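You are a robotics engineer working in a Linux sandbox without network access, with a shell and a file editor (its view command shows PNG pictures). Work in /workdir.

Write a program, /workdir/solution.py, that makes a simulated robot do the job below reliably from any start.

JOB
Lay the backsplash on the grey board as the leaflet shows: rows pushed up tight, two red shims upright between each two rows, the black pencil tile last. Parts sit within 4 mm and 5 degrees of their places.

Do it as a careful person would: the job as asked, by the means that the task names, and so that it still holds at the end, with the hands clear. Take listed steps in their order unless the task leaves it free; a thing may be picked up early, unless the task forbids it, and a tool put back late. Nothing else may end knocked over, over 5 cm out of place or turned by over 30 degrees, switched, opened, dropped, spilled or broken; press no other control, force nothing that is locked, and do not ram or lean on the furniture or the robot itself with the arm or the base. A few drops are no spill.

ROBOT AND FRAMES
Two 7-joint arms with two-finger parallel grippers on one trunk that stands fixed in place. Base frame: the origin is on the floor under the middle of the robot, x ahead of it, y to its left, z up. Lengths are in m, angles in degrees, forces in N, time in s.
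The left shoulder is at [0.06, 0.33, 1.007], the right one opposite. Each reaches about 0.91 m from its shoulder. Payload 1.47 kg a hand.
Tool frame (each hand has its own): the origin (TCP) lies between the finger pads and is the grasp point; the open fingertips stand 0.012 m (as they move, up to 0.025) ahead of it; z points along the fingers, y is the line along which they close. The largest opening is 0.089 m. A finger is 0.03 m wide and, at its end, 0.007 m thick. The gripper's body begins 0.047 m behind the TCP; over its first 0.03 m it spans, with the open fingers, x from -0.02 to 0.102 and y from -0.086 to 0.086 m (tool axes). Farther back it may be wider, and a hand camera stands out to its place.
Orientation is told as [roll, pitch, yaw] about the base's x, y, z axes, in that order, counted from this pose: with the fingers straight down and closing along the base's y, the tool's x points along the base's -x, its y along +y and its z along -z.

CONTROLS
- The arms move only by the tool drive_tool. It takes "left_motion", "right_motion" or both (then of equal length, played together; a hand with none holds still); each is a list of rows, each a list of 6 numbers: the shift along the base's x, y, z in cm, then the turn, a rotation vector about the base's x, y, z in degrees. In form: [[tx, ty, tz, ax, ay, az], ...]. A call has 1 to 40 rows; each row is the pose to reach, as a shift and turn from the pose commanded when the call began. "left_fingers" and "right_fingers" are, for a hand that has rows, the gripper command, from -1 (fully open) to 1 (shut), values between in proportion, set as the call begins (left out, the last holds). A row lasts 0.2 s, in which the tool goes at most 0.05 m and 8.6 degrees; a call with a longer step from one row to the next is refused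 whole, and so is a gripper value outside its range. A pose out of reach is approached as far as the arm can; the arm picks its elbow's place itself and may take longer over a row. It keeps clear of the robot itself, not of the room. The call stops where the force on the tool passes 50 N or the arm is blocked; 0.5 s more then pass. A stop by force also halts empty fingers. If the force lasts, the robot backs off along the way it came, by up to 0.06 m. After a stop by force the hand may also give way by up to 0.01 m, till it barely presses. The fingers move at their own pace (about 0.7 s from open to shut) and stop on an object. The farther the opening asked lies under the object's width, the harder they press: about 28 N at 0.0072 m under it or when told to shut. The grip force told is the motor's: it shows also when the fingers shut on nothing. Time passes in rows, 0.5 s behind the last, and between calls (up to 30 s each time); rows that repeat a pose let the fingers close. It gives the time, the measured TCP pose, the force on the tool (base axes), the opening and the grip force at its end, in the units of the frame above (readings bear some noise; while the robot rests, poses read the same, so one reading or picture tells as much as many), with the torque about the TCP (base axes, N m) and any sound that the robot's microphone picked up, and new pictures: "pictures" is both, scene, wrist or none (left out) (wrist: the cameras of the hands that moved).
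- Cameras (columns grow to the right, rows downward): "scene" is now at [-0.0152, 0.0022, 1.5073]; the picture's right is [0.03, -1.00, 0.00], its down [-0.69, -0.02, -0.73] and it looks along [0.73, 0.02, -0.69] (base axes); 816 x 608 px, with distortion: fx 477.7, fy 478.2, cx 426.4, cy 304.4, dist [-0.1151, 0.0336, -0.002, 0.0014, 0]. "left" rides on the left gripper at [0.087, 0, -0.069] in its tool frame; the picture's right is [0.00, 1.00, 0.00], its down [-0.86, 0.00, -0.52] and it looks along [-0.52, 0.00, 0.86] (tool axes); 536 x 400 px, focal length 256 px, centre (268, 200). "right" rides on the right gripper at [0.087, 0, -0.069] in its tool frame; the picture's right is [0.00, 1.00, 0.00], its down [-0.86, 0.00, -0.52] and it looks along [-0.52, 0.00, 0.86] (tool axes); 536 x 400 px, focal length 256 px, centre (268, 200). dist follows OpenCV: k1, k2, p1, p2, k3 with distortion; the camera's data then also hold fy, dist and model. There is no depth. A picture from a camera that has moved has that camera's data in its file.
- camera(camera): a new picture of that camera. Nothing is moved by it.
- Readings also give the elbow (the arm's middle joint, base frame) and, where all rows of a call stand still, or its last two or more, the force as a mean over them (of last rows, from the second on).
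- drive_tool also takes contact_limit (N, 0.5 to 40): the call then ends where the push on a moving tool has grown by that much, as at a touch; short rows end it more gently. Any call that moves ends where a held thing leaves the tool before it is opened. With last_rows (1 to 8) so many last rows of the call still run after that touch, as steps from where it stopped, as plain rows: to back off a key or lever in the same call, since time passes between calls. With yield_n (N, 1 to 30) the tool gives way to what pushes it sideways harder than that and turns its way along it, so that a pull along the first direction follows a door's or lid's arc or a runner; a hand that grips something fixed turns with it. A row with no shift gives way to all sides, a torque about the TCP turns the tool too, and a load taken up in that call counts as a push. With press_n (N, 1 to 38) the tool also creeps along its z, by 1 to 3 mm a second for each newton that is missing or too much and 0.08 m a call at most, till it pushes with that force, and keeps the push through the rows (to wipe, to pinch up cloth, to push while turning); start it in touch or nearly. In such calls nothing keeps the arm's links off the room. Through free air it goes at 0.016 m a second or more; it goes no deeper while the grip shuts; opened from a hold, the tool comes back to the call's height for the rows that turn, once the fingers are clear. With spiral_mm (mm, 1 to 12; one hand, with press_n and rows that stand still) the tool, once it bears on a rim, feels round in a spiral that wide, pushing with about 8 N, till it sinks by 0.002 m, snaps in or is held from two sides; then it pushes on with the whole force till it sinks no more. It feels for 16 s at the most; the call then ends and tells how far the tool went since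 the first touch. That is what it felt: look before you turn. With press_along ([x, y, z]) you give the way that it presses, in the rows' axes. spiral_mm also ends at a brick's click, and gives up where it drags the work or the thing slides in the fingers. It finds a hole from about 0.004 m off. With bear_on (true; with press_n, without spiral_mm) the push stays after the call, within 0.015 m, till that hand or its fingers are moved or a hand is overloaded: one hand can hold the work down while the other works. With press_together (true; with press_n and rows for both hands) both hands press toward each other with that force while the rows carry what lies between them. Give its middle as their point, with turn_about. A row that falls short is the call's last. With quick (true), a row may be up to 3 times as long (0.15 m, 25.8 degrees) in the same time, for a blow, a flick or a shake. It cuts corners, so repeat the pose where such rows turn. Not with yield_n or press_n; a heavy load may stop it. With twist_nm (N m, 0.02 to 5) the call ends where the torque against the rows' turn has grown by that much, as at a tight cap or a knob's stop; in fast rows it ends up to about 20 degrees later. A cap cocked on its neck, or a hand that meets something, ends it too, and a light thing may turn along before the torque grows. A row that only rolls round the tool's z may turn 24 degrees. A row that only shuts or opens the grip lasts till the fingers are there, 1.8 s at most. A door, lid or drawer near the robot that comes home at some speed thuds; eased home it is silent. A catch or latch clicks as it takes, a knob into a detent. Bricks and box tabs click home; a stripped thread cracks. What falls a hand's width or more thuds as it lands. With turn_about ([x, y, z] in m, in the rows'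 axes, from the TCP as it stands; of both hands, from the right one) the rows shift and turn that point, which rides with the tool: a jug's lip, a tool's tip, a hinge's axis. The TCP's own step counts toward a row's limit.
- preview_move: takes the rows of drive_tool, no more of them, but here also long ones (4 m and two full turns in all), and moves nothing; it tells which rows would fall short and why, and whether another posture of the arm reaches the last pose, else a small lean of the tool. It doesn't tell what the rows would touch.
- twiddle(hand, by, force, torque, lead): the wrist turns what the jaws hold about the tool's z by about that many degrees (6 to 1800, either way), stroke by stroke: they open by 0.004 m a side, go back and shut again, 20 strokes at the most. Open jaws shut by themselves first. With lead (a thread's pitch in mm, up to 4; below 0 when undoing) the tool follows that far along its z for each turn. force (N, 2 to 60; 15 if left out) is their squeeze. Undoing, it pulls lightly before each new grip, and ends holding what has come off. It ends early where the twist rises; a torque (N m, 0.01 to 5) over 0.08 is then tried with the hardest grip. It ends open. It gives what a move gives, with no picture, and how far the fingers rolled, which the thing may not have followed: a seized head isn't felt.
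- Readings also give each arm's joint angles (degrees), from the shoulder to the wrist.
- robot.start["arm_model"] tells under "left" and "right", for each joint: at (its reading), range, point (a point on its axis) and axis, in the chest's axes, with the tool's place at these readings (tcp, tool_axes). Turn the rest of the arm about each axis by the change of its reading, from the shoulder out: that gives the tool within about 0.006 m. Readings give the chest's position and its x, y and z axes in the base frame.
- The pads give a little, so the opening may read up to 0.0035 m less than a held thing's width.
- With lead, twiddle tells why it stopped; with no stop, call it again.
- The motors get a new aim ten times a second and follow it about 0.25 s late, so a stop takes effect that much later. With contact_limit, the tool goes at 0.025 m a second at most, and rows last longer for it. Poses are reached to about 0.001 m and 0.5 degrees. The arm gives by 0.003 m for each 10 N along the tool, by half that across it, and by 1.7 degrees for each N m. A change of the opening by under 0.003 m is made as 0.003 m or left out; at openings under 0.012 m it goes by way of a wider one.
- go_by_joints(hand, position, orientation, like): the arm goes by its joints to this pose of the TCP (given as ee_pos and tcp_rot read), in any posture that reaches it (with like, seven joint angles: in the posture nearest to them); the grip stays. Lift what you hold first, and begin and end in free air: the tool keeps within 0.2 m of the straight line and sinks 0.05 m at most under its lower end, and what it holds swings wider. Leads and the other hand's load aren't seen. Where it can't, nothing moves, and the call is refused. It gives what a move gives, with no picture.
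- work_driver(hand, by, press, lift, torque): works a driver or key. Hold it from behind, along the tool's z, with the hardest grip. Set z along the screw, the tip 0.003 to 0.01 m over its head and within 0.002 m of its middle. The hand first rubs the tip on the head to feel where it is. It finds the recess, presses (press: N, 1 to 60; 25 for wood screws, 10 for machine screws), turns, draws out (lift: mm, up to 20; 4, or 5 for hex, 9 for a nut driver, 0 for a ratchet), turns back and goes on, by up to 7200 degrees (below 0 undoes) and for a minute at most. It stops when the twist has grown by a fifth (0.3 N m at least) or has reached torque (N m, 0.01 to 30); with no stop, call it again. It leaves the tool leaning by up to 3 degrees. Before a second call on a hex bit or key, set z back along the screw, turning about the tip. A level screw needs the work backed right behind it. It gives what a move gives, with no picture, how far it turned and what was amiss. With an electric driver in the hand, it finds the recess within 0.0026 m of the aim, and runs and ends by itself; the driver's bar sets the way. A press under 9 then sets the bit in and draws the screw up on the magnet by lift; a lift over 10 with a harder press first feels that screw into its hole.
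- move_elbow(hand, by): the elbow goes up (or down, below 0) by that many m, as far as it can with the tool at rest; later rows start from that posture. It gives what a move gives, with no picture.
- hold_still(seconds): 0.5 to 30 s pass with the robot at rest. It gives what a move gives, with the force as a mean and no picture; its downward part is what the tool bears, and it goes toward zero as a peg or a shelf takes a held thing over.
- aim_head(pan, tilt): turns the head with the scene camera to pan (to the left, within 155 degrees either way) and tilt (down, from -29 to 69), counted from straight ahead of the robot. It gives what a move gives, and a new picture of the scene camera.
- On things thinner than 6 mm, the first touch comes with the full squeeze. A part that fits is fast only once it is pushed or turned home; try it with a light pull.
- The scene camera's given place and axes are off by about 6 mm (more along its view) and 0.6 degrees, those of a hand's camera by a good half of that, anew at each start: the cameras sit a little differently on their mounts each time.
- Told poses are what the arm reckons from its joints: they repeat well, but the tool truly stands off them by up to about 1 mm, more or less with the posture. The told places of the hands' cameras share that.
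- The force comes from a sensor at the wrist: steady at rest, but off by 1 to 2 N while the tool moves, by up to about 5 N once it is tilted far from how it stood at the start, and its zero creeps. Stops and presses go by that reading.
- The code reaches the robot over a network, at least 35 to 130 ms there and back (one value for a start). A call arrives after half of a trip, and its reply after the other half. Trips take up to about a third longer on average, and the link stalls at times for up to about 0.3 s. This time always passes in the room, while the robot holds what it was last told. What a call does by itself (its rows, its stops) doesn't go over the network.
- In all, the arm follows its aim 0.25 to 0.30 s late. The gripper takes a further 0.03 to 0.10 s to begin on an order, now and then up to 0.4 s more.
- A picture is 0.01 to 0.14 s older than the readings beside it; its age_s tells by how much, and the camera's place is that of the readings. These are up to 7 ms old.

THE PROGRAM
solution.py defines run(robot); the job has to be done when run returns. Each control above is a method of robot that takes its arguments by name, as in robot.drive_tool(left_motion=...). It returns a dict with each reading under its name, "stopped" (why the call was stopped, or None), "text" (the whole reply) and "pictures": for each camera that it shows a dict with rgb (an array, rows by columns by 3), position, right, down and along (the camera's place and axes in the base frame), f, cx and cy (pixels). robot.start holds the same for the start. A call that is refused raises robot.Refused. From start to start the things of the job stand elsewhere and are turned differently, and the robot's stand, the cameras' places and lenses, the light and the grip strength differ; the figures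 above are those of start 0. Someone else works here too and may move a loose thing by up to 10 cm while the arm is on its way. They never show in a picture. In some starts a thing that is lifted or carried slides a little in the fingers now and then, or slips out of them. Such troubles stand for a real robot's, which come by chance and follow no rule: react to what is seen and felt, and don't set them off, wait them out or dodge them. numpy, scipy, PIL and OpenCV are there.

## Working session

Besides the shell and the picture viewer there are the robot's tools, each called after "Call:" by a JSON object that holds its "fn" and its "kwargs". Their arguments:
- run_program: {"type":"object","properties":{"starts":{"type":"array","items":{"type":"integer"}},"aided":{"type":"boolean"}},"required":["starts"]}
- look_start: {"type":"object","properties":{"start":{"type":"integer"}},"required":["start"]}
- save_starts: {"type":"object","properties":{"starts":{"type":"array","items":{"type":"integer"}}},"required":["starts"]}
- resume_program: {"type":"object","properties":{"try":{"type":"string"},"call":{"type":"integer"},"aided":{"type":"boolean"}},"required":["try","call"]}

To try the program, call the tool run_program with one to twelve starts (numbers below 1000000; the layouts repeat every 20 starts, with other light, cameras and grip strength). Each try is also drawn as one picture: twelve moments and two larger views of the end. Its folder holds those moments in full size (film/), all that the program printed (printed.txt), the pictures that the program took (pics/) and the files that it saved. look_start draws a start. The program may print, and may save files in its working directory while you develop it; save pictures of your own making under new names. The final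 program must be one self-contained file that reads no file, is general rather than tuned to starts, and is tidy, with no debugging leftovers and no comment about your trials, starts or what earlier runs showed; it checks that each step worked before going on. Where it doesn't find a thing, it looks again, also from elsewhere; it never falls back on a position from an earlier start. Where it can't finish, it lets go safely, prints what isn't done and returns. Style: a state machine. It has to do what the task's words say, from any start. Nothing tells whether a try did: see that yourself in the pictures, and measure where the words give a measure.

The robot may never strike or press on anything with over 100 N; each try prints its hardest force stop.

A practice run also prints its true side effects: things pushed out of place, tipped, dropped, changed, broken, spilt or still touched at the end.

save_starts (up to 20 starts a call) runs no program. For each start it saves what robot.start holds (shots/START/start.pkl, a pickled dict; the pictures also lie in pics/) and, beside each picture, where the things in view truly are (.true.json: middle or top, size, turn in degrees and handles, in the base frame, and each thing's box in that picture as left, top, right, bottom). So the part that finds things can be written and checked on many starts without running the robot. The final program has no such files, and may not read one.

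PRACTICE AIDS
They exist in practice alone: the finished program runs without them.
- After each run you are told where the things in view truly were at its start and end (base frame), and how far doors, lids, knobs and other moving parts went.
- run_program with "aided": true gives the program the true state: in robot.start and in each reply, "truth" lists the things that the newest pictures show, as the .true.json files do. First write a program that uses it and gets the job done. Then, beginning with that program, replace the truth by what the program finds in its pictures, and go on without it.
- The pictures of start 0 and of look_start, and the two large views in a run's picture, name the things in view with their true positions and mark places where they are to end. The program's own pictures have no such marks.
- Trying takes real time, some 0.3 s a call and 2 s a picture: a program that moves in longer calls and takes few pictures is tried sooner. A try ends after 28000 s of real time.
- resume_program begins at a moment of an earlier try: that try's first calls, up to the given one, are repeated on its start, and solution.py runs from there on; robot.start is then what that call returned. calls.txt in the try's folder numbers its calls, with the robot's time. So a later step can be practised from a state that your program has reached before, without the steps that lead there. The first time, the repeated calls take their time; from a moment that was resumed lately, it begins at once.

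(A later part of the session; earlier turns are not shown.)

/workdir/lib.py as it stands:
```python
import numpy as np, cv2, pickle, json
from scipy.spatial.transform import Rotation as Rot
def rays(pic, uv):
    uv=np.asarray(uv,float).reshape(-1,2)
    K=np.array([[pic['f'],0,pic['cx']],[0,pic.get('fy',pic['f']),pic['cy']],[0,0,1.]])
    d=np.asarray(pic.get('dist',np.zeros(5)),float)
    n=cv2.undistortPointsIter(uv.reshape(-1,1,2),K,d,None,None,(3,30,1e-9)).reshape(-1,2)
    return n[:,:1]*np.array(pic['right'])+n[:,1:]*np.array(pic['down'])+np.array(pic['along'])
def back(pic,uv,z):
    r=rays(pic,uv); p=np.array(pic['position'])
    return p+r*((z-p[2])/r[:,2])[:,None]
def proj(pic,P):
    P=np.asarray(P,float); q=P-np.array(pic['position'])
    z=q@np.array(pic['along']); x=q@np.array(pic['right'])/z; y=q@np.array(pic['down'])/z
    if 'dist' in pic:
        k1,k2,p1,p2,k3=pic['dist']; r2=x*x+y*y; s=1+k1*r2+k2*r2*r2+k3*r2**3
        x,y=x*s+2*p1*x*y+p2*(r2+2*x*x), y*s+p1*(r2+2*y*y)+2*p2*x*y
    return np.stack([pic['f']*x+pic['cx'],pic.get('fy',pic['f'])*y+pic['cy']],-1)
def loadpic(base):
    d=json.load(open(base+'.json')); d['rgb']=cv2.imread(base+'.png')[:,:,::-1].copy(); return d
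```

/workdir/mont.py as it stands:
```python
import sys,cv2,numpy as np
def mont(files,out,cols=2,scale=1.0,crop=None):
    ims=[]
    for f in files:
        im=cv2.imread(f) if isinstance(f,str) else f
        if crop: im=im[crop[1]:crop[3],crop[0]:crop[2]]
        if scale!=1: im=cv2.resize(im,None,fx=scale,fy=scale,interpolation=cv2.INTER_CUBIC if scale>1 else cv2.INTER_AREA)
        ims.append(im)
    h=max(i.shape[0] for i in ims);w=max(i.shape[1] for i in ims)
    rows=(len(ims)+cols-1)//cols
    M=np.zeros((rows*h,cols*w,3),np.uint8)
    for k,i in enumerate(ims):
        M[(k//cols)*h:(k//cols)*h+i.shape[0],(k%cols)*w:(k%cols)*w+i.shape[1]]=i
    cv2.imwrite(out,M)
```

```bash
cd /workdir && grep -n "examined\|SETBACK\|^FREE\|^GRIP \[None\|^PARK\|RACK \|^STAND\|^SURVEY" runs/039_start66/log.txt | tail -50 | cut -c1-220
```

```text
984:GRIP [None]
988:PARK [None]
994:STAND_UP [None]
1016:  examined [ 317. -234.   -0.] -> ('shim uvh [ 295.4 -227.5   13. ] rpy [ 1.5 -0.  90. ] m0.97', (0.026, 0.0042, 0.04)) | TRUE 
1045:  SETBACK a part slipped from the right hand
1049:READ_RACK [shim of row 3 at +110 mm]
1054:  RACK -227 m0.97 | TRUE [ 263. -284.   -1.] t113
1064:  examined [ 260. -283.   -0.] -> ('shim uvh [ 262.5 -283.3   -1.5] rpy [  0.6 -27.2  -7. ] m0.92', (0.04, 0.026, 0.0042)) | TRUE tile shim [ 263.2 -284.3   -0.6] y83 t113.0
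1070:GRIP [None]
1074:PARK [None]
1080:STAND_UP [None]
1113:  examined [ 314. -297.   -0.] -> ('shim uvh [ 291.6 -288.3   13. ] rpy [-1.7  0.  90.1] m0.99', (0.026, 0.0042, 0.04)) | TRUE tile shim [ 294.2 -289.4   13.4] y-90 t5.0
1161:  SETBACK a part slipped from the right hand
1165:READ_RACK [shim of row 3 at +110 mm]
1169:  RACK -227 m0.94 | TRUE [ 324. -308.   -9.] t90
1179:  examined [ 322. -300.   -0.] -> ('shim uvh [ 323.6 -306.5   -8.9] rpy [0.  0.  2.9] m0.74', (0.026, 0.04, 0.0042)) | TRUE tile shim [ 324.1 -307.6   -8.6] y2 t90.0
1185:FREE [None]
1186:  SETBACK a place is out of reach
1189:READ_RACK [None]
1193:  RACK -227 m0.95 | TRUE [ 324. -308.   -9.] t90
1203:  examined [ 322. -300.   -0.] -> ('shim uvh [ 323.7 -306.6   -8.9] rpy [0.  0.  2.9] m0.70', (0.026, 0.04, 0.0042)) | TRUE tile shim [ 324.1 -307.6   -8.6] y2 t90.0
1209:FREE [None]
1210:GRIP [None]
1213:  SETBACK the fingers met something beside the shim
1216:READ_RACK [None]
1220:  RACK -227 m0.97 | TRUE [ 324. -308.   -9.] t90
1230:  examined [ 322. -300.   -0.] -> ('shim uvh [ 323.6 -306.5   -8.9] rpy [   0.     0.  -177.2] m0.70', (0.026, 0.04, 0.0042)) | TRUE tile shim [ 324.1 -307.6   -8.6] y2 t90.0
1236:FREE [None]
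1237:GRIP [None]
1241:PARK [None]
1255:  examined [ 129. -290.   -0.] -> ('shim uvh [ 135.8 -294.7   -8.9] rpy [  0.    0.  -90.4] m0.92', (0.04, 0.026, 0.0042)) | TRUE tile shim [ 137.2 -295.8   -8.6] y-1 t90.0
1261:GRIP [None]
1265:PARK [None]
1271:STAND_UP [None]
1295:  examined [ 317. -298.   -0.] -> ('shim uvh [ 295.  -288.8   13. ] rpy [ 2.2  0.  89.7] m0.87', (0.026, 0.0042, 0.04)) | TRUE tile shim [ 296.2 -289.4   13.4] y-90 t2.0
1358:  SETBACK TEST beside
1361:READ_RACK [shim of row 3 at -110 mm]
1365:  RACK  | TRUE [ 262. -240.   -9.] t90
1374:  examined [ 254. -235.   -0.] -> ('shim uvh [ 261.5 -239.4   -8.9] rpy [  0.    0.  -87.1] m0.91', (0.04, 0.026, 0.0042)) | TRUE tile shim [ 262.4 -240.3   -8.6] y3 t90.0
1380:FREE [None]
1391:GRIP [None]
1394:  SETBACK the fingers met something beside the shim
1397:READ_RACK [None]
1401:  RACK  | TRUE [ 260. -210.   -9.] t90
1411:  examined [ 251. -206.   -0.] -> ('shim uvh [ 259.8 -210.1   -8.9] rpy [  0.    0.  -87.1] m0.91', (0.04, 0.026, 0.0042)) | TRUE tile shim [ 260.5 -210.3   -8.6] y3 t90.0
1417:FREE [None]
1428:GRIP [None]
1432:PARK [None]
1438:STAND_UP [None]
1462:  examined [ 316. -235.   -0.] -> ('shim uvh [ 293.6 -227.7   13. ] rpy [ 1.8  0.  89.4] m0.86', (0.026, 0.0042, 0.04)) | TRUE tile shim [ 295.4 -228.4   13.4] y-90 t0.0
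```

```bash
cd /workdir && grep -n "examined\|SETBACK\|^FREE\|^GRIP \[\(None\|shim\)\|^PARK\|RACK \|^STAND\|^SURVEY\|loose shim\|seen shim" runs/039_start66/log.txt | head -70 | cut -c1-220; tail -32 runs/039_start66/log.txt | cut -c1-200
```

```text
23:SURVEY [None]
40:  loose shim uvh [ 293.1 -351.1   13. ] rpy [ 0.  0. 90.] m1.00
41:  loose shim uvh [ 293.  -289.3   13. ] rpy [ 0.  0. 90.] m1.00
42:  loose shim uvh [ 293.7 -227.7   13. ] rpy [ 0.  0. 90.] m1.00
43:  loose shim uvh [293.2 227.9  13. ] rpy [ 0.  0. 90.] m1.00
44:  loose shim uvh [292.9 289.6  13. ] rpy [ 0.  0. 90.] m1.00
45:  loose shim uvh [292.6 351.2  13. ] rpy [ 0.  0. 90.] m1.00
160:  SETBACK a part slipped from the left hand
173:  examined [104. 422.   2.] -> ('green half tile uvh [112.3 426.5  -6. ] rpy [  0.    0.  -16.2] m1.00', (0.05, 0.05, 0.01)) | TRUE green half tile [113.9 426.2  -5.6] y-16 t0.0
293:  seen shim uvh [296.5 351.1  13. ] rpy [ 0.  0. 90.] m1.00 ('left', array([-89.8,   0. ,   0. ]), 0.018)
294:GRIP [shim of row 2 at +110 mm]
302:  SETBACK TEST rack shove
305:READ_RACK [shim of row 2 at +110 mm]
311:  RACK 227 m0.94 ; 292 m0.90 | TRUE [296. 293.  13.] t4 ; [297. 265.  13.] t0
321:  examined [318. 269.  -0.] -> None | TRUE tile shim [296.4 292.6  13.4] y-90 t4.0; tile shim [297.3 264.6  13.4] y-92 t0.0
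328:  examined [303. 252.   0.] -> None | TRUE tile shim [296.4 292.6  13.4] y-90 t4.0; tile shim [297.3 264.6  13.4] y-92 t0.0
336:SURVEY [shim of row 2 at +110 mm]
346:  loose shim uvh [ 294.9 -352.4   13. ] rpy [ 0.  0. 90.] m1.00
347:  loose shim uvh [ 295.2 -228.7   13. ] rpy [ 0.  0. 90.] m1.00
348:  loose shim uvh [ 294.5 -290.4   13. ] rpy [ 0.  0. 90.] m1.00
349:  loose shim uvh [293.8 265.3  13. ] rpy [ 0.  0. 90.] m0.87
350:  loose shim uvh [293.6 227.3  13. ] rpy [ 0.  0. 90.] m1.00
359:  examined [317. 303.  -0.] -> None | TRUE tile shim [296.4 292.6  13.4] y-90 t4.0; tile shim [297.3 264.6  13.4] y-92 t0.0
366:  examined [301. 291.   0.] -> None | TRUE tile shim [296.4 292.6  13.4] y-90 t4.0; tile shim [297.3 264.6  13.4] y-92 t0.0
374:SURVEY [shim of row 2 at +110 mm]
384:  loose shim uvh [ 294.1 -228.2   13. ] rpy [ 0.  0. 90.] m1.00
385:  loose shim uvh [ 292.4 -289.3   13. ] rpy [ 0.  0. 90.] m1.00
386:  loose shim uvh [ 292.7 -351.3   13. ] rpy [ 0.  0. 90.] m1.00
387:  loose shim uvh [292.5 265.2  13. ] rpy [ 0.  0. 90.] m0.90
388:  loose shim uvh [292.1 227.9  13. ] rpy [ 0.  0. 90.] m1.00
397:  examined [315. 303.  -0.] -> None | TRUE tile shim [296.4 292.6  13.4] y-90 t4.0; tile shim [297.3 264.6  13.4] y-92 t0.0
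404:  examined [301. 290.   0.] -> None | TRUE tile shim [296.4 292.6  13.4] y-90 t4.0; tile shim [297.3 264.6  13.4] y-92 t0.0
411:SURVEY [shim of row 2 at +110 mm]
421:  loose shim uvh [ 295.4 -227.8   13. ] rpy [ 0.  0. 90.] m1.00
422:  loose shim uvh [ 293.5 -289.    13. ] rpy [ 0.  0. 90.] m1.00
423:  loose shim uvh [ 293.3 -351.    13. ] rpy [ 0.  0. 90.] m1.00
424:  loose shim uvh [292.7 266.   13. ] rpy [ 0.  0. 90.] m0.90
425:  loose shim uvh [292.8 228.4  13. ] rpy [ 0.  0. 90.] m1.00
442:  seen shim uvh [296.2 264.2  13. ] rpy [ 0.  0. 90.] m1.00 ('left', array([-89.8,   0. ,   0. ]), 0.018)
443:GRIP [shim of row 2 at +110 mm]
449:  SETBACK a part slipped from the left hand
453:READ_RACK [shim of row 2 at +110 mm]
458:  RACK 293 m0.95 ; 230 m0.76 | TRUE [296. 293.  13.] t4 ; [298. 257.  13.] t5
468:  examined [321. 267.  -0.] -> None | TRUE tile shim [296.4 292.6  13.4] y-90 t4.0; tile shim [298.3 256.5  13.4] y-90 t5.0
475:  examined [307. 249.   0.] -> None | TRUE tile shim [296.4 292.6  13.4] y-90 t4.0; tile shim [298.3 256.5  13.4] y-90 t5.0
487:  examined [307. 286.   0.] -> None | TRUE tile shim [296.4 292.6  13.4] y-90 t4.0; tile shim [298.3 256.5  13.4] y-90 t5.0
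490:SURVEY [shim of row 2 at +110 mm]
501:  loose shim uvh [ 294.2 -289.9   13. ] rpy [ 0.  0. 90.] m1.00
502:  loose shim uvh [ 294.5 -227.9   13. ] rpy [ 0.  0. 90.] m1.00
503:  loose shim uvh [ 293.7 -351.6   13. ] rpy [ 0.  0. 90.] m1.00
504:  loose shim uvh [293.2 233.3  13. ] rpy [ 0.  0. 90.] m0.71
505:  loose shim uvh [290.5 292.8  13. ] rpy [ 0.  0. 90.] m1.00
514:  examined [320. 269.  -0.] -> None | TRUE tile shim [296.4 292.6  13.4] y-90 t4.0; tile shim [298.3 256.5  13.4] y-90 t5.0
521:  examined [307. 248.   0.] -> None | TRUE tile shim [298.3 256.5  13.4] y-90 t5.0
532:  examined [305. 288.   0.] -> None | TRUE tile shim [296.4 292.6  13.4] y-90 t4.0; tile shim [298.3 256.5  13.4] y-90 t5.0
535:SURVEY [shim of row 2 at +110 mm]
545:  loose shim uvh [ 295.8 -228.8   13. ] rpy [ 0.  0. 90.] m1.00
546:  loose shim uvh [ 294.6 -352.6   13. ] rpy [ 0.  0. 90.] m1.00
547:  loose shim uvh [ 294.6 -290.6   13. ] rpy [ 0.  0. 90.] m1.00
548:  loose shim uvh [296.4 256.   13. ] rpy [ 0.  0. 90.] m0.77
549:  loose shim uvh [291.5 291.9  13. ] rpy [ 0.  0. 90.] m1.00
558:  examined [319. 233.  -0.] -> None | TRUE tile shim [298.3 256.5  13.4] y-90 t5.0
564:  examined [303. 211.   0.] -> None | TRUE 
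571:SURVEY [shim of row 2 at +110 mm]
581:  loose shim uvh [ 292.8 -351.3   13. ] rpy [ 0.  0. 90.] m1.00
582:  loose shim uvh [ 293.4 -228.    13. ] rpy [ 0.  0. 90.] m1.00
583:  loose shim uvh [ 292.4 -289.5   13. ] rpy [ 0.  0. 90.] m1.00
584:  loose shim uvh [292.4 232.9  13. ] rpy [ 0.  0. 90.] m0.71
585:  loose shim uvh [289.6 292.4  13. ] rpy [ 0.  0. 90.] m1.00
601:  seen shim uvh [294.2 292.6  13. ] rpy [ 0.  0. 90.] m1.00 ('left', array([-89.8,   0. ,   0. ]), 0.018)
        TRUE tile shim [298.3 256.5  13.4] -90.0 tilt 5
  seen shim uvh [296.1 229.5  13. ] rpy [ 0.  0. 90.] m1.00 ('left', array([-89.8,   0. ,   0. ]), 0.018)
GRIP [shim of row 4 at +110 mm]
   #849 t2225.7 drive l n21 uvh[295.9 223.1  65.3] rot[ 0.   0.  90.1] F[0.  0.  0.6] w0.0152 j[  3  70  29  34 -27  79 -71]  
   #850 t2228.8 drive l n12 uvh[296.  223.8  40.1] rot[-0.1  0.  90.1] F[0.  0.2 0.4] w0.0152 j[  2  72  28  37 -28  76 -70] contact_limit=4.0 
   #851 t2230.6 drive l n4 uvh[296.4 223.7  40.1] rot[-0.2  0.  90. ] F[1.7 0.  0.5] w0.0044 j[  2  72  28  37 -28  76 -70]  
CARRY [shim of row 4 at +110 mm]
   #852 t2233.5 drive l n11 uvh[161.8 103.8  98.8] rot[ 0.   0.  90.1] F[0.1 0.  0.5] w0.0044 j[  0  43  35  83 -26  62 -50]  
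SET_DOWN [shim of row 4 at +110 mm]
   #853 t2234.4 drive l n1 uvh[161.9 104.   98.8] rot[-0.1  0.  90.1] F[-0.1 -0.1  0.5] w0.0044 j[  0  43  35  83 -26  62 -50]  
   #854 t2235.7 drive l n3 uvh[161.6 103.9  66.3] rot[ 0.   0.  90.1] F[-0.3  0.   0.8] w0.0044 j[  0  45  34  84 -27  59 -50]  
   #855 t2238.5 drive l n11 uvh[162.4 104.2  49.5] rot[-0.1  0.  90.1] F[0.4 0.2 0.7] w0.0044 j[  1  47  33  84 -28  57 -49] contact_limit=3.0 
   #856 t2240.8 drive l n13 uvh[162.2 104.2  47. ] rot[-0.1  0.  90.1] F[0.  0.  1.1] w0.0044 j[  1  47  33  85 -28  57 -49] contact_limit=3.0 stopped in row 8 (left hand): TOUCH
   #857 t2242.5 drive l n4 uvh[162.  104.2  46.8] rot[-0.1  0.  90.3] F[-0.1  0.3  0.8] w0.0260 j[  1  47  33  85 -28  57 -49]  
INSPECT [shim of row 4 at +110 mm]
   #858 t2244.1 drive l n5 uvh[162.  104.1  92. ] rot[-0.1  0.1 90.3] F[0.  0.1 0.8] w0.0260 j[  0  43  34  83 -26  61 -50]  PIC 
        TRUE white half tile [191.7 110.    5.4] -90.0 tilt 0
   #859 t2248.6 drive l n19 uvh[161.9 110.2  96. ] rot[   0.1   -0.1 -179.7] F[0.1 0.  0.3] w0.0560 j[ 12  38  17  84 -12  59  32]  PIC 
        TRUE white half tile [191.7 110.    5.4] -90.0 tilt 0
  laid shim uvh [161.9 110.3  20. ] rpy [ 1.4  0.  89. ] m1.00 err [ 1.4  0.3 -1. ]
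CHOOSE [shim of row 4 at +110 mm]
PUSH [white half tile of row 4 at +110 mm]
   #860 t2250.2 drive l n4 uvh[233.2 110.2  81.2] rot[   0.1    9.9 -179.7] F[-0.2  0.   0.7] w0.0260 j[ 14  46  13  76 -17  51  32]  
   #861 t2251.5 drive l n3 uvh[231.9 109.8  47.9] rot[   0.     9.9 -179.8] F[-0.1  0.   0.6] w0.0260 j[ 14  49  12  77 -18  47  33]  
   #862 t2253.6 drive l n7 uvh[232.8 109.9  31. ] rot[   0.     9.9 -179.8] F[-0.1  0.2  0.4] w0.0260 j[ 14  51  13  77 -19  46  34] contact_limit=4.0 
   #863 t2258.0 drive l n23 uvh[225.1 110.2  31.7] rot[   0.2   10.4 -179.8] F[ 3.  -0.7  0.2] w0.0260 j[ 14  49  13  80 -20  44  35] contact_limit=7.0 stopped in row 19 (left hand): TOUCH
   #864 t2259.6 drive l n5 uvh[232.1 110.2  82.9] rot[   0.1   10.2 -179.7] F[0.  0.1 0.6] w0.0260 j[ 13  46  14  76 -18  50  33]  
  laid white half tile uvh [188.3 110.2   5. ] rpy [ 0.  0. 90.] m0.90 err [0.7 0.2 0. ]
CHOOSE [white half tile of row 4 at +110 mm]
FINISH [white half tile of row 4 at +110 mm]
   #865 t2265.0 drive l n23 uvh[-167.8  461.1  268.8] rot[  0.   0. 180.] F[0.2 0.  0.4] w0.0260 j[-14 -45  -5 145  -4  80 -17]  
EVENTS 84:carry:a part slipped from the left hand | 113:SHIFT | 143:SHIFT | 162:carry:TEST rack shove | 180:SEEK | 196:SEEK | 211:SEEK | 220:carry:a part slipped from the left hand | 243:SEEK | 262:SE
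```

```bash
cd /workdir && sed -n 598,1050p runs/039_start66/log.txt | grep "examined\|SETBACK\|^FREE\|^GRIP\|^PARK\|RACK \|^STAND\|^SURVEY\|loose shim\|seen shim\|^RECOV"  | cut -c1-200; ls runs/039_start66/pics | sed -n 1,400p | tr '\n' ' ' | cut -c1-1500
```

```text
  seen shim uvh [294.2 292.6  13. ] rpy [ 0.  0. 90.] m1.00 ('left', array([-89.8,   0. ,   0. ]), 0.018)
GRIP [shim of row 2 at +110 mm]
  seen shim uvh [ 294.5 -290.1   13. ] rpy [ 0.  0. 90.] m1.00 ('right', array([90.2,  0. ,  0. ]), 0.018)
GRIP [shim of row 2 at -110 mm]
  SETBACK the right arm fell short of its aim
RECOVER [shim of row 2 at -110 mm]
PARK [shim of row 2 at -110 mm]
  SETBACK the shim is not where it was
RECOVER [shim of row 2 at -110 mm]
READ_RACK [shim of row 2 at -110 mm]
  RACK -354 m0.97 ; -228 m0.97 | TRUE [ 295. -228.   13.] t0
  examined [ 127. -258.   -0.] -> ('shim uvh [ 134.6 -263.1   -8.9] rpy [  0.    0.  -89.7] m0.91', (0.04, 0.026, 0.0042)) | TRUE tile shim [ 135.3 -263.8   -8.6] y-180 t90.0
  seen shim uvh [ 135.4 -264.3   -8.9] rpy [  0.    0.  -89.8] m0.88 ('right', array([90.5,  0. ,  0. ]), 0.018)
GRIP [None]
PARK [None]
STAND_UP [None]
  examined [ 316. -296.   -0.] -> ('shim uvh [ 293.2 -288.    13. ] rpy [ 1.8  0.  89.8] m0.93', (0.026, 0.0042, 0.04)) | TRUE tile shim [ 295.2 -288.4   13.4] y90 t0.0
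  examined [319. 269.  -0.] -> ('shim uvh [297.5 256.6  15.5] rpy [ -3.5   3.5 -92.7] m0.64', (0.026, 0.0042, 0.04)) | TRUE tile shim [298.3 256.5  13.4] y-90 t5.0
  seen shim uvh [ 294.9 -228.3   13. ] rpy [ 0.  0. 90.] m0.97 ('right', array([90.2,  0. ,  0. ]), 0.018)
GRIP [shim of row 2 at -110 mm]
GRIP [blue tile of row 3 at +82 mm]
GRIP [green half tile of row 3 at -110 mm]
GRIP [white tile of row 3 at -28 mm]
  seen shim uvh [ 294.5 -354.8   13. ] rpy [ 0.  0. 90.] m0.97 ('right', array([90.2,  0. ,  0. ]), 0.018)
GRIP [shim of row 3 at +110 mm]
  SETBACK a part slipped from the right hand
RECOVER [shim of row 3 at +110 mm]
  SETBACK the right arm fell short of its aim
RECOVER [shim of row 3 at +110 mm]
READ_RACK [shim of row 3 at +110 mm]
  RACK -282 m0.88 | TRUE [ 294. -283.   13.] t5
  examined [ 307. -323.   -0.] -> ('shim uvh [ 305.8 -318.8    5.1] rpy [ 0.   0.  -1.2] m0.88', (0.04, 0.026, 0.0042)) | TRUE tile shim [ 294.2 -283.4   13.4] y90 t5.0
  seen shim uvh [ 306.  -319.3    5.1] rpy [ 0.   0.  -0.8] m0.79 ('right', array([-0.6, 20. ,  0. ]), 0.018)
GRIP [None]
PARK [None]
STAND_UP [None]
  SETBACK the shim has left the fingers
RECOVER [None]
READ_RACK [None]
  RACK -282 m0.97 | TRUE [ 294. -283.   13.] t5
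  examined [ 233. -190.   -0.] -> ('shim uvh [ 245.6 -192.8   -8.9] rpy [  0.    0.  -11.8] m0.92', (0.04, 0.026, 0.0042)) | TRUE 
  seen shim uvh [ 245.5 -192.9   -8.9] rpy [  0.    0.  -11.9] m0.92 ('right', array([-11.7,   0. ,   0. ]), np.float64(0.014))
GRIP [None]
PARK [None]
STAND_UP [None]
  examined [ 317. -234.   -0.] -> ('shim uvh [ 295.4 -227.5   13. ] rpy [ 1.5 -0.  90. ] m0.97', (0.026, 0.0042, 0.04)) | TRUE 
  seen shim uvh [ 291.6 -282.5   13. ] rpy [ 0.  0. 90.] m1.00 ('right', array([90.2,  0. ,  0. ]), 0.018)
GRIP [shim of row 3 at +110 mm]
  SETBACK a part slipped from the right hand
RECOVER [shim of row 3 at +110 mm]
READ_RACK [shim of row 3 at +110 mm]
000_left.json 000_left.png 000_right.json 000_right.png 000_scene.json 000_scene.png 004_scene.json 004_scene.png 005_left.json 005_left.png 007_left.json 007_left.png 008_left.json 008_left.png 010_left.json 010_left.png 011_left.json 011_left.png 018_right.json 018_right.png 020_right.json 020_right.png 021_right.json 021_right.png 023_right.json 023_right.png 030_scene.json 030_scene.png 031_right.json 031_right.png 046_right.json 046_right.png 051_left.json 051_left.png 065_left.json 065_left.png 069_right.json 069_right.png 083_right.json 083_right.png 105_left.json 105_left.png 106_left.json 106_left.png 107_left.json 107_left.png 117_scene.json 117_scene.png 118_left.json 118_left.png 119_left.json 119_left.png 120_left.json 120_left.png 121_left.json 121_left.png 122_left.json 122_left.png 126_left.json 126_left.png 139_left.json 139_left.png 146_left.json 146_left.png 147_left.json 147_left.png 159_left.json 159_left.png 160_left.json 160_left.png 172_left.json 172_left.png 180_right.json 180_right.png 193_left.json 193_left.png 202_left.json 202_left.png 203_left.json 203_left.png 204_left.json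 204_left.png 207_scene.json 207_scene.png 208_left.json 208_left.png 209_left.json 209_left.png 210_left.json 210_left.png 211_left.json 211_left.png 212_left.json 212_left.png 213_left.json 213_left.png 214_left.json 214_left.png 217_right.json 217_right.png 219_left.json 219_left.png 220_scene.json 220_scene.png 222_scene.json 222_scene.png 223_scene.json 223_scene.png 224_
```

```bash
cd /workdir && grep -n -B12 -A12 "fell short" runs/039_start46/log.txt | head -60 | cut -c1-220;  grep -n -B8 -A3 "fell short" runs/039_start66/log.txt | head -60 | cut -c1-220; grep -l "fell short" runs/03[3-9]_*/log.txt
```

```text
241-CHOOSE [white tile of row 2 at -82 mm]
242-APPROACH [shim of row 2 at -110 mm]
243-   #131 t323.6 drive r n11 uvh[ 293.  -289.9   91.9] rot[  -0.4   10.1 -179.6] F[ 0.1 -0.5  0.3] w0.0563 j[-4 47  7 72 -6 51  2]  PIC 
244-        TRUE tile shim [ 293.4 -291.2   13. ] -90.0 tilt 0
245-  seen shim uvh [ 294.5 -291.2   13. ] rpy [ 0.  0. 90.] m1.00 ('right', array([90.3,  0. ,  0. ]), 0.018)
246-GRIP [shim of row 2 at -110 mm]
247-   #132 t328.5 drive r n21 uvh[ 293.9 -291.    61.6] rot[ -0.2   0.4 -89.7] F[-0.3 -0.3  0.2] w0.0157 j[ -9  63  20  48 -18  72 -84]  
248-   #133 t331.1 drive r n10 uvh[ 294.3 -291.1   40.1] rot[ -0.2   0.4 -89.7] F[-0.1 -0.5  0.3] w0.0157 j[ -9  64  20  49 -19  70 -84] contact_limit=4.0 
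249-   #134 t332.6 drive r n4 uvh[ 294.3 -291.1   40.3] rot[ -0.2   0.4 -89.7] F[-0.5 -0.2  0.6] w0.0045 j[ -9  64  20  49 -19  70 -84]  
250-CARRY [shim of row 2 at -110 mm]
251-   #135 t335.2 drive r n10 uvh[ 294.3 -323.5   41. ] rot[ -0.4   0.4 -89.8] F[-1.6 -0.6  0.1] w0.0045 j[-11  65  20  48 -18  70 -86]  
252-   #136 t337.6 drive r n12 uvh[ 293.1 -320.3   70.8] rot[ -0.1  31.5 -89.7] F[-0.1  0.2  0.2] w0.0045 j[ -18   79   33   21   -1   88 -100]  
253:  SETBACK the right arm fell short of its aim
254-RECOVER [shim of row 2 at -110 mm]
255-PARK [shim of row 2 at -110 mm]
256-   #137 t343.0 drive r n22 uvh[  45.5 -265.5  111.4] rot[   0.1    0.6 -179.6] F[ 0.  -0.3  0.1] w0.0045 j[-10   6  13 129  -2  45   4]  
257-   #138 t344.2 drive r n3 uvh[  45.4 -265.1   61.4] rot[   0.1    0.6 -179.6] F[-0.1 -0.1  0.2] w0.0045 j[ -9  12  12 131  -4  37   6]  
258-   #139 t348.8 drive r n27 uvh[  45.6 -265.5   36.5] rot[   0.1    0.6 -179.6] F[-0.3 -0.3  0.1] w0.0045 j[ -8  15  11 132  -6  33   7] contact_limit=3.0 stopped in row 20 (right hand): TOUCH
259-   #140 t350.6 drive r n4 uvh[  45.6 -265.5   36.5] rot[   0.1    0.6 -179.6] F[-0.3 -0.3  0.2] w0.0260 j[ -8  15  11 132  -6  33   7]  
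260-   #141 t351.8 drive r n3 uvh[  44.8 -264.8   76.2] rot[   0.1    0.6 -179.6] F[-0.3 -0.4  0.1] w0.0260 j[ -9  10  12 131  -3  39   5]  
261-CHOOSE [None]
262-APPROACH [shim of row 2 at +110 mm]
263-   #142 t356.2 drive r n19 uvh[  45.3 -264.9   85.3] rot[  0.3  -0.1 -89.8] F[ 0.  -0.3  0.2] w0.0560 j[-16   9  20 130  -5  41 -84]  PIC 
264-        TRUE tile shim [  44.6 -248.1   -9.1] -180.0 tilt 90
265-  SETBACK the shim is not where it was
--
1057-  check shim uvh [106.8 111.1  20. ] rpy [ 1.3 -0.  91. ] m1.00 err [0.5 1.1 1. ]
1058-  check shim uvh [ 107.1 -110.1   20. ] rpy [ 3.   0.  88.6] m0.80 err [ 0.8 -0.1 -1.4]
1059-  check white half tile uvh [189.2 111.1   5. ] rpy [ 0.   0.  90.2] m0.92 err [1.6 1.1 0.2]
1060-  check blue tile uvh [187.1  26.9   5. ] rpy [ 0.  0. 90.] m0.94 err [-0.5 -0.6  0. ]
1061-  check white tile uvh [187.2 -82.1   5. ] rpy [ 0.   0.  89.9] m0.77 err [-0.4  0.4 -0.1]
1062-  check shim uvh [160.9 111.3  20. ] rpy [ 0.9 -0.  91.2] m1.00 err [0.4 1.3 1.2]
1063-  check shim uvh [ 161.2 -108.9   20. ] rpy [ 1.6  0.  88.7] m1.00 err [ 0.7  1.1 -1.3]
1064-  check pencil tile uvh [221.4   0.8   8. ] rpy [ 0.  0. 90.] m0.67 err [0.8 0.8 0. ]
1065-CHOOSE [pencil tile of row 5 at +0 mm]
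1066-FINISH [pencil tile of row 5 at +0 mm]
1067-   #526 t1336.6 drive r n17 uvh[-172.2 -379.1  268.8] rot[   0.1   -0.1 -179.9] F[-0.4  0.   0.2] w0.0000 j[ 18 -52 -26 144 -21  85   3]  
1068-   #527 t1338.2 go_by r n0 uvh[-172.1 -379.3  268.5] rot[   0.1    0.1 -179.9] F[-0.2 -0.2  0.4] w0.0000 j[-19 -45  -1 145  -1  80 -20]  
1069:EVENTS 95:SHIFT | 136:carry:the right arm fell short of its aim | 141:PARK | 142:approach:the shim is not where it was | 160:PARK | 174:STAND_UP | 205:carry:TEST rack shove | 311:carry:TEST rack shove | 411:approach
635-  seen shim uvh [ 294.5 -290.1   13. ] rpy [ 0.  0. 90.] m1.00 ('right', array([90.2,  0. ,  0. ]), 0.018)
636-GRIP [shim of row 2 at -110 mm]
637-   #301 t804.6 drive r n21 uvh[ 294.3 -290.3   62. ] rot[ -0.7   0.  -89.7] F[ 0.2 -0.3  0.4] w0.0148 j[ -6  62  13  48 -12  72 -86]  
638-   #302 t807.2 drive r n10 uvh[ 294.5 -289.3   40.2] rot[ -0.7   0.  -89.7] F[ 0.4 -0.3  1. ] w0.0148 j[ -6  64  13  49 -12  70 -86] contact_limit=4.0 
639-   #303 t808.9 drive r n4 uvh[ 294.8 -289.3   40.4] rot[ -0.6   0.  -89.7] F[ 1.8 -0.4  1.5] w0.0044 j[ -6  63  13  49 -12  69 -86]  
640-CARRY [shim of row 2 at -110 mm]
641-   #304 t811.8 drive r n11 uvh[ 294.7 -326.9   40.8] rot[ -0.7   0.1 -89.7] F[ 1.3 -0.2  0.1] w0.0044 j[ -9  64  13  48 -12  70 -89]  
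642-   #305 t814.4 drive r n12 uvh[ 293.1 -314.8   71. ] rot[ -0.8  31.6 -89.8] F[ 0.4 -0.1  0.3] w0.0044 j[ -18   78   28   24    4   87 -100]  
643:  SETBACK the right arm fell short of its aim
644-RECOVER [shim of row 2 at -110 mm]
645-PARK [shim of row 2 at -110 mm]
646-   #306 t819.6 drive r n22 uvh[ 136.  -280.4  111.6] rot[  -0.1    0.  -179.8] F[ 1.2 -0.1  0.1] w0.0044 j[ -5  21   7 108  -3  52   3]  
--
912-   #445 t1177.6 drive r n10 uvh[ 294.3 -354.8   39.8] rot[ -0.2   0.  -90.1] F[ 0.7 -0.2  0.8] w0.0156 j[-14  65  21  48 -20  70 -88] contact_limit=4.0 
913-   #446 t1179.5 drive r n4 uvh[ 294.4 -354.8   40.1] rot[ -0.2   0.  -89.6] F[0.8 0.2 0.9] w0.0044 j[-14  65  21  48 -20  70 -88]  
914-CARRY [shim of row 3 at +110 mm]
915-   #447 t1181.6 drive r n14 uvh[ 295.7 -353.9   84.8] rot[  0.2  21.  -89.9] F[ 1.2 -0.6  0.7] w0.0000 j[-17  76  28  21  -6  88 -99]  stopped in row 8 (right hand): the held thing left the tool
916-  SETBACK a part slipped from the right hand
917-RECOVER [shim of row 3 at +110 mm]
918-   #448 t1183.3 drive r n4 uvh[ 295.9 -354.    84.9] rot[  0.2  20.9 -89.9] F[ 0.2 -1.   0.7] w0.0040 j[-18  74  27  26  -5  85 -99]  
919-   #449 t1184.2 drive r n3 uvh[ 295.9 -354.    84.9] rot[  0.2  20.9 -89.9] F[ 0.3 -0.8  0.7] w0.0040 j[-18  74  27  26  -5  85 -99]  
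920:  SETBACK the right arm fell short of its aim
921-RECOVER [shim of row 3 at +110 mm]
922-   #450 t1185.7 drive r n3 uvh[ 294.9 -353.5   98.6] rot[  0.4  20.9 -89.9] F[ 0.8 -0.5  0.7] w0.0040 j[-18  71  24  28  -2  85 -99]  
923-READ_RACK [shim of row 3 at +110 mm]
--
1666-   #861 t2251.5 drive l n3 uvh[231.9 109.8  47.9] rot[   0.     9.9 -179.8] F[-0.1  0.   0.6] w0.0260 j[ 14  49  12  77 -18  47  33]  
1667-   #862 t2253.6 drive l n7 uvh[232.8 109.9  31. ] rot[   0.     9.9 -179.8] F[-0.1  0.2  0.4] w0.0260 j[ 14  51  13  77 -19  46  34] contact_limit=4.0 
1668-   #863 t2258.0 drive l n23 uvh[225.1 110.2  31.7] rot[   0.2   10.4 -179.8] F[ 3.  -0.7  0.2] w0.0260 j[ 14  49  13  80 -20  44  35] contact_limit=7.0 stopped in row 19 (left hand): TOUCH
1669-   #864 t2259.6 drive l n5 uvh[232.1 110.2  82.9] rot[   0.1   10.2 -179.7] F[0.  0.1 0.6] w0.0260 j[ 13  46  14  76 -18  50  33]  
1670-  laid white half tile uvh [188.3 110.2   5. ] rpy [ 0.  0. 90.] m0.90 err [0.7 0.2 0. ]
1671-CHOOSE [white half tile of row 4 at +110 mm]
1672-FINISH [white half tile of row 4 at +110 mm]
1673-   #865 t2265.0 drive l n23 uvh[-167.8  461.1  268.8] rot[  0.   0. 180.] F[0.2 0.  0.4] w0.0260 j[-14 -45  -5 145  -4  80 -17]  
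1674:EVENTS 84:carry:a part slipped from the left hand | 113:SHIFT | 143:SHIFT | 162:carry:TEST rack shove | 180:SEEK | 196:SEEK | 211:SEEK | 220:carry:a part slipped from the left hand | 243:SEEK | 262:SEEK | 277:SEEK |
runs/037_start60/log.txt
runs/039_start46/log.txt
runs/039_start66/log.txt
```

```bash
cd /workdir && cat t_rack.py; sed -n 303,312p runs/039_start66/log.txt | cut -c1-160; python3 - <<'E'
import pickle,numpy as np
R=pickle.load(open('/workdir/runs/039_start66/rec.pkl','rb'))
o,a=R['board']
fs=[f for f in R['fits'] if f['state']=='read_rack']
import itertools
for k,g in itertools.groupby(fs,key=lambda f:tuple(f['views'])):
    g=list(g)[:25]
    print(k,[(int(round(((f['out'][0]-o)@a)[1]*1000)),round(float(f['out'][2]),2)) for f in g if f['out'][2]>.4])
E
```

```text
from t_cal import *
d='runs/036_start133'; fs=files(d)
board,mounts,greys,m,guess=calib(fs[:10],False); b=Bench(board)
def V(n):
    f=[f for f in fs if f.split('/')[-1].startswith('%03d_'%n)][0]; k=int('right' in f.split('/')[-1]); return View(loadpic(f),mounts[k],greys[k])
rack=b.racks[-1]=b.block(0.295,-0.29,*RACK); floor=b.table+RACK_FLOOR
pp=lambda p:'%s %s m%.2f'%((np.array(p.kind.size)*1000).round(),(board.inward(p.origin)*1000).round(1),p.match)
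j=Job.__new__(Job); j.bench=b
if __name__=='__main__':
  for ns in ((211,212,213),(214,215,216)):
    views=[V(n) for n in ns]; pt=board.outward((0.295,-0.255,0.0))
    for name,vs in (('stale',(-0.29,-0.352)),('fresh',(-0.319,-0.352))):
        b.loose=[b.standing_shim(board.outward((0.295,v,0))) for v in vs]
        r=j.shim_in(views,pt); print(ns,name,r and pp(r))
    t=time.time()
    for kind,yaw,above in ((SHIM,90,floor+0.023),(EDGEWISE_SHIM,0,rack.top+0.003)):
        out={}
        for v in np.arange(-0.072,0.073,0.006):
            g=Part(rack.outward((0,v,0)),spin(rack.yaw+yaw),kind).resting_on(floor); f=refine(views,g,UNTURNED,0.005,above)
            if f.match>0.4: out.setdefault(round(board.inward(f.origin)[1]/0.003),pp(f))
        print('   ',list(out.values()))
    print('   %.1fs'%(time.time()-t))
RECOVER [shim of row 2 at +110 mm]
   #163 t406.6 drive l n3 uvh[296.4 292.1  99.1] rot[ 0.3  0.  90.6] F[-0.4 -1.   0. ] w0.0260 j[ -4  64  27  42 -24  79 -76]  
READ_RACK [shim of row 2 at +110 mm]
   #164 t411.3 drive l n20 uvh[277.9 289.6 100.4] rot[   0.3   27.9 -179.6] F[-0.4 -0.7  0.3] w0.0887 j[  1  35   6  99 -18  19  21]  PIC 
        TRUE tile shim [296.4 292.6  13.4] -90.0 tilt 4
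        TRUE tile shim [297.3 264.6  13.4] -92.0 tilt 0
   #165 t413.2 drive l n6 uvh[197.5 374.4  99.7] rot[   0.3   28.  -179.7] F[-0.1 -0.9  0. ] w0.0887 j[-12  22  11 122 -15   9  11]  PIC 
   #166 t415.5 drive l n8 uvh[198.3 204.1  99.9] rot[   0.2   28.  -179.7] F[-0.5 -0.8 -0.2] w0.0887 j[ 15  25   0 114 -27  15  40]  PIC 
  RACK 227 m0.94 ; 292 m0.90 | TRUE [296. 293.  13.] t4 ; [297. 265.  13.] t0
CHOOSE [shim of row 2 at +110 mm]
(164, 165, 166) [(227, 0.94), (227, 0.94), (227, 0.94), (229, 0.73), (250, 0.55), (251, 0.55), (253, 0.52), (265, 0.6), (265, 0.6), (273, 0.46), (292, 0.88), (292, 0.88), (292, 0.9), (296, 0.48)]
(223, 224, 225) [(226, 0.47), (230, 0.76), (230, 0.76), (230, 0.76), (233, 0.6), (238, 0.48), (240, 0.45), (283, 0.45), (293, 0.94), (293, 0.94), (293, 0.95), (293, 0.95), (299, 0.42)]
(313, 314, 315) [(-354, 0.97), (-354, 0.97), (-354, 0.97), (-354, 0.97), (-354, 0.95), (-353, 0.72), (-348, 0.44), (-229, 0.54), (-228, 0.96), (-228, 0.96), (-228, 0.96), (-228, 0.96), (-228, 0.97)]
(451, 452, 453) [(-289, 0.41), (-283, 0.85), (-282, 0.88), (-282, 0.88), (-282, 0.88), (-282, 0.87)]
(479, 480, 481) [(-288, 0.44), (-282, 0.97), (-282, 0.87), (-282, 0.86), (-282, 0.86), (-282, 0.84)]
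(525, 526, 527) [(-232, 0.49), (-229, 0.73), (-227, 0.95), (-227, 0.97), (-227, 0.97), (-227, 0.97), (-227, 0.97)]
(593, 594, 595) [(-229, 0.48), (-227, 0.94), (-227, 0.92), (-227, 0.91), (-227, 0.91), (-227, 0.92), (-227, 0.92)]
(604, 605, 606) [(-230, 0.43), (-227, 0.92), (-227, 0.95), (-227, 0.94), (-227, 0.94), (-227, 0.94), (-227, 0.95)]
(617, 618, 619) [(-232, 0.48), (-227, 0.97), (-227, 0.97), (-227, 0.97), (-227, 0.97), (-227, 0.97)]
(700, 701, 702) []
(719, 720, 721) []
```

```bash
cd /workdir && cat rp.py; python3 rp.py 39.66 223 224 225 164 165 166
```

```text
"""replay helpers: R=Run('runs/008_start2'); R.view(n); R.fits"""
import glob,pickle,json,sys,time
exec(''.join(open(f).read() for f in sorted(glob.glob('/workdir/src/[a-y]_*.py'))))
from lib import loadpic
from mont import mont
np.set_printoptions(precision=4,suppress=True,linewidth=190)
KINDS={k.name:k for k in TILES+(SHIM,)}
class Run:
    def __init__(s,d):
        if not d.startswith('runs'): a,_,b=d.partition('.'); d=glob.glob(f'/workdir/runs/{int(a):03d}_'+('start'+b if b else '*'))[0]
        s.d=d; s.rec=pickle.load(open(d+'/rec.pkl','rb')); s.fits=s.rec['fits']; s.board=Frame(*s.rec['board'])
        files=[f[:-5] for f in sorted(glob.glob(d+'/pics/*.json'),key=lambda f:int(f.split('/')[-1].split('_')[0])) if 'true' not in f and '/000_' not in f]
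        pos=[np.array(json.load(open(f+'.json'))['position']) for f in files]; s.file={}; k=0
        for n,v in s.rec['views'].items():
            j=k
            while j<len(files) and np.linalg.norm(pos[j]-v['pos'])>2e-4: j+=1
            if j<len(files): s.file[n]=files[j]; k=j+1
    def view(s,n):
        v=s.rec['views'][n]; return View(loadpic(s.file[n]),v['mount'],v['grey'],v['hidden'])
    def img(s,n):
        im=cv2.imread(s.file[n]+'.png'); cv2.putText(im,str(n),(5,20),0,0.7,(0,255,255),2); return im
    def part(s,f): return Part(f['origin'],f['axes'],KINDS[f['kind']])
    def pp(s,p): return '%s %s %s m%.2f'%(p.kind.name,(s.board.inward(p.origin)*1000).round(1),Rotation.from_matrix(s.board.axes.T@p.axes).as_euler('xyz',degrees=True).round(1),p.match)
def draw(v,parts,s=2,above=-9,mask=False):
    im=v.picture['rgb'][...,::-1].copy()
    if mask: im[v.clear<1]=im[v.clear<1]//2+np.array([60,0,60],np.uint8)
    im=cv2.resize(im,None,fx=s,fy=s,interpolation=cv2.INTER_CUBIC)
    for p in parts:
        for q in v.project(p.outward(outline(v,p,above)[0])): cv2.circle(im,tuple((q*s+(s-1)/2).round().astype(int).tolist()),1,(0,255,255),-1)
    return im
if __name__=='__main__':
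    R=Run(sys.argv[1]); ns=[int(a) for a in sys.argv[2:]]
    mont([R.img(n) for n in ns],'/workdir/v/a.png',min(3,len(ns)))
```

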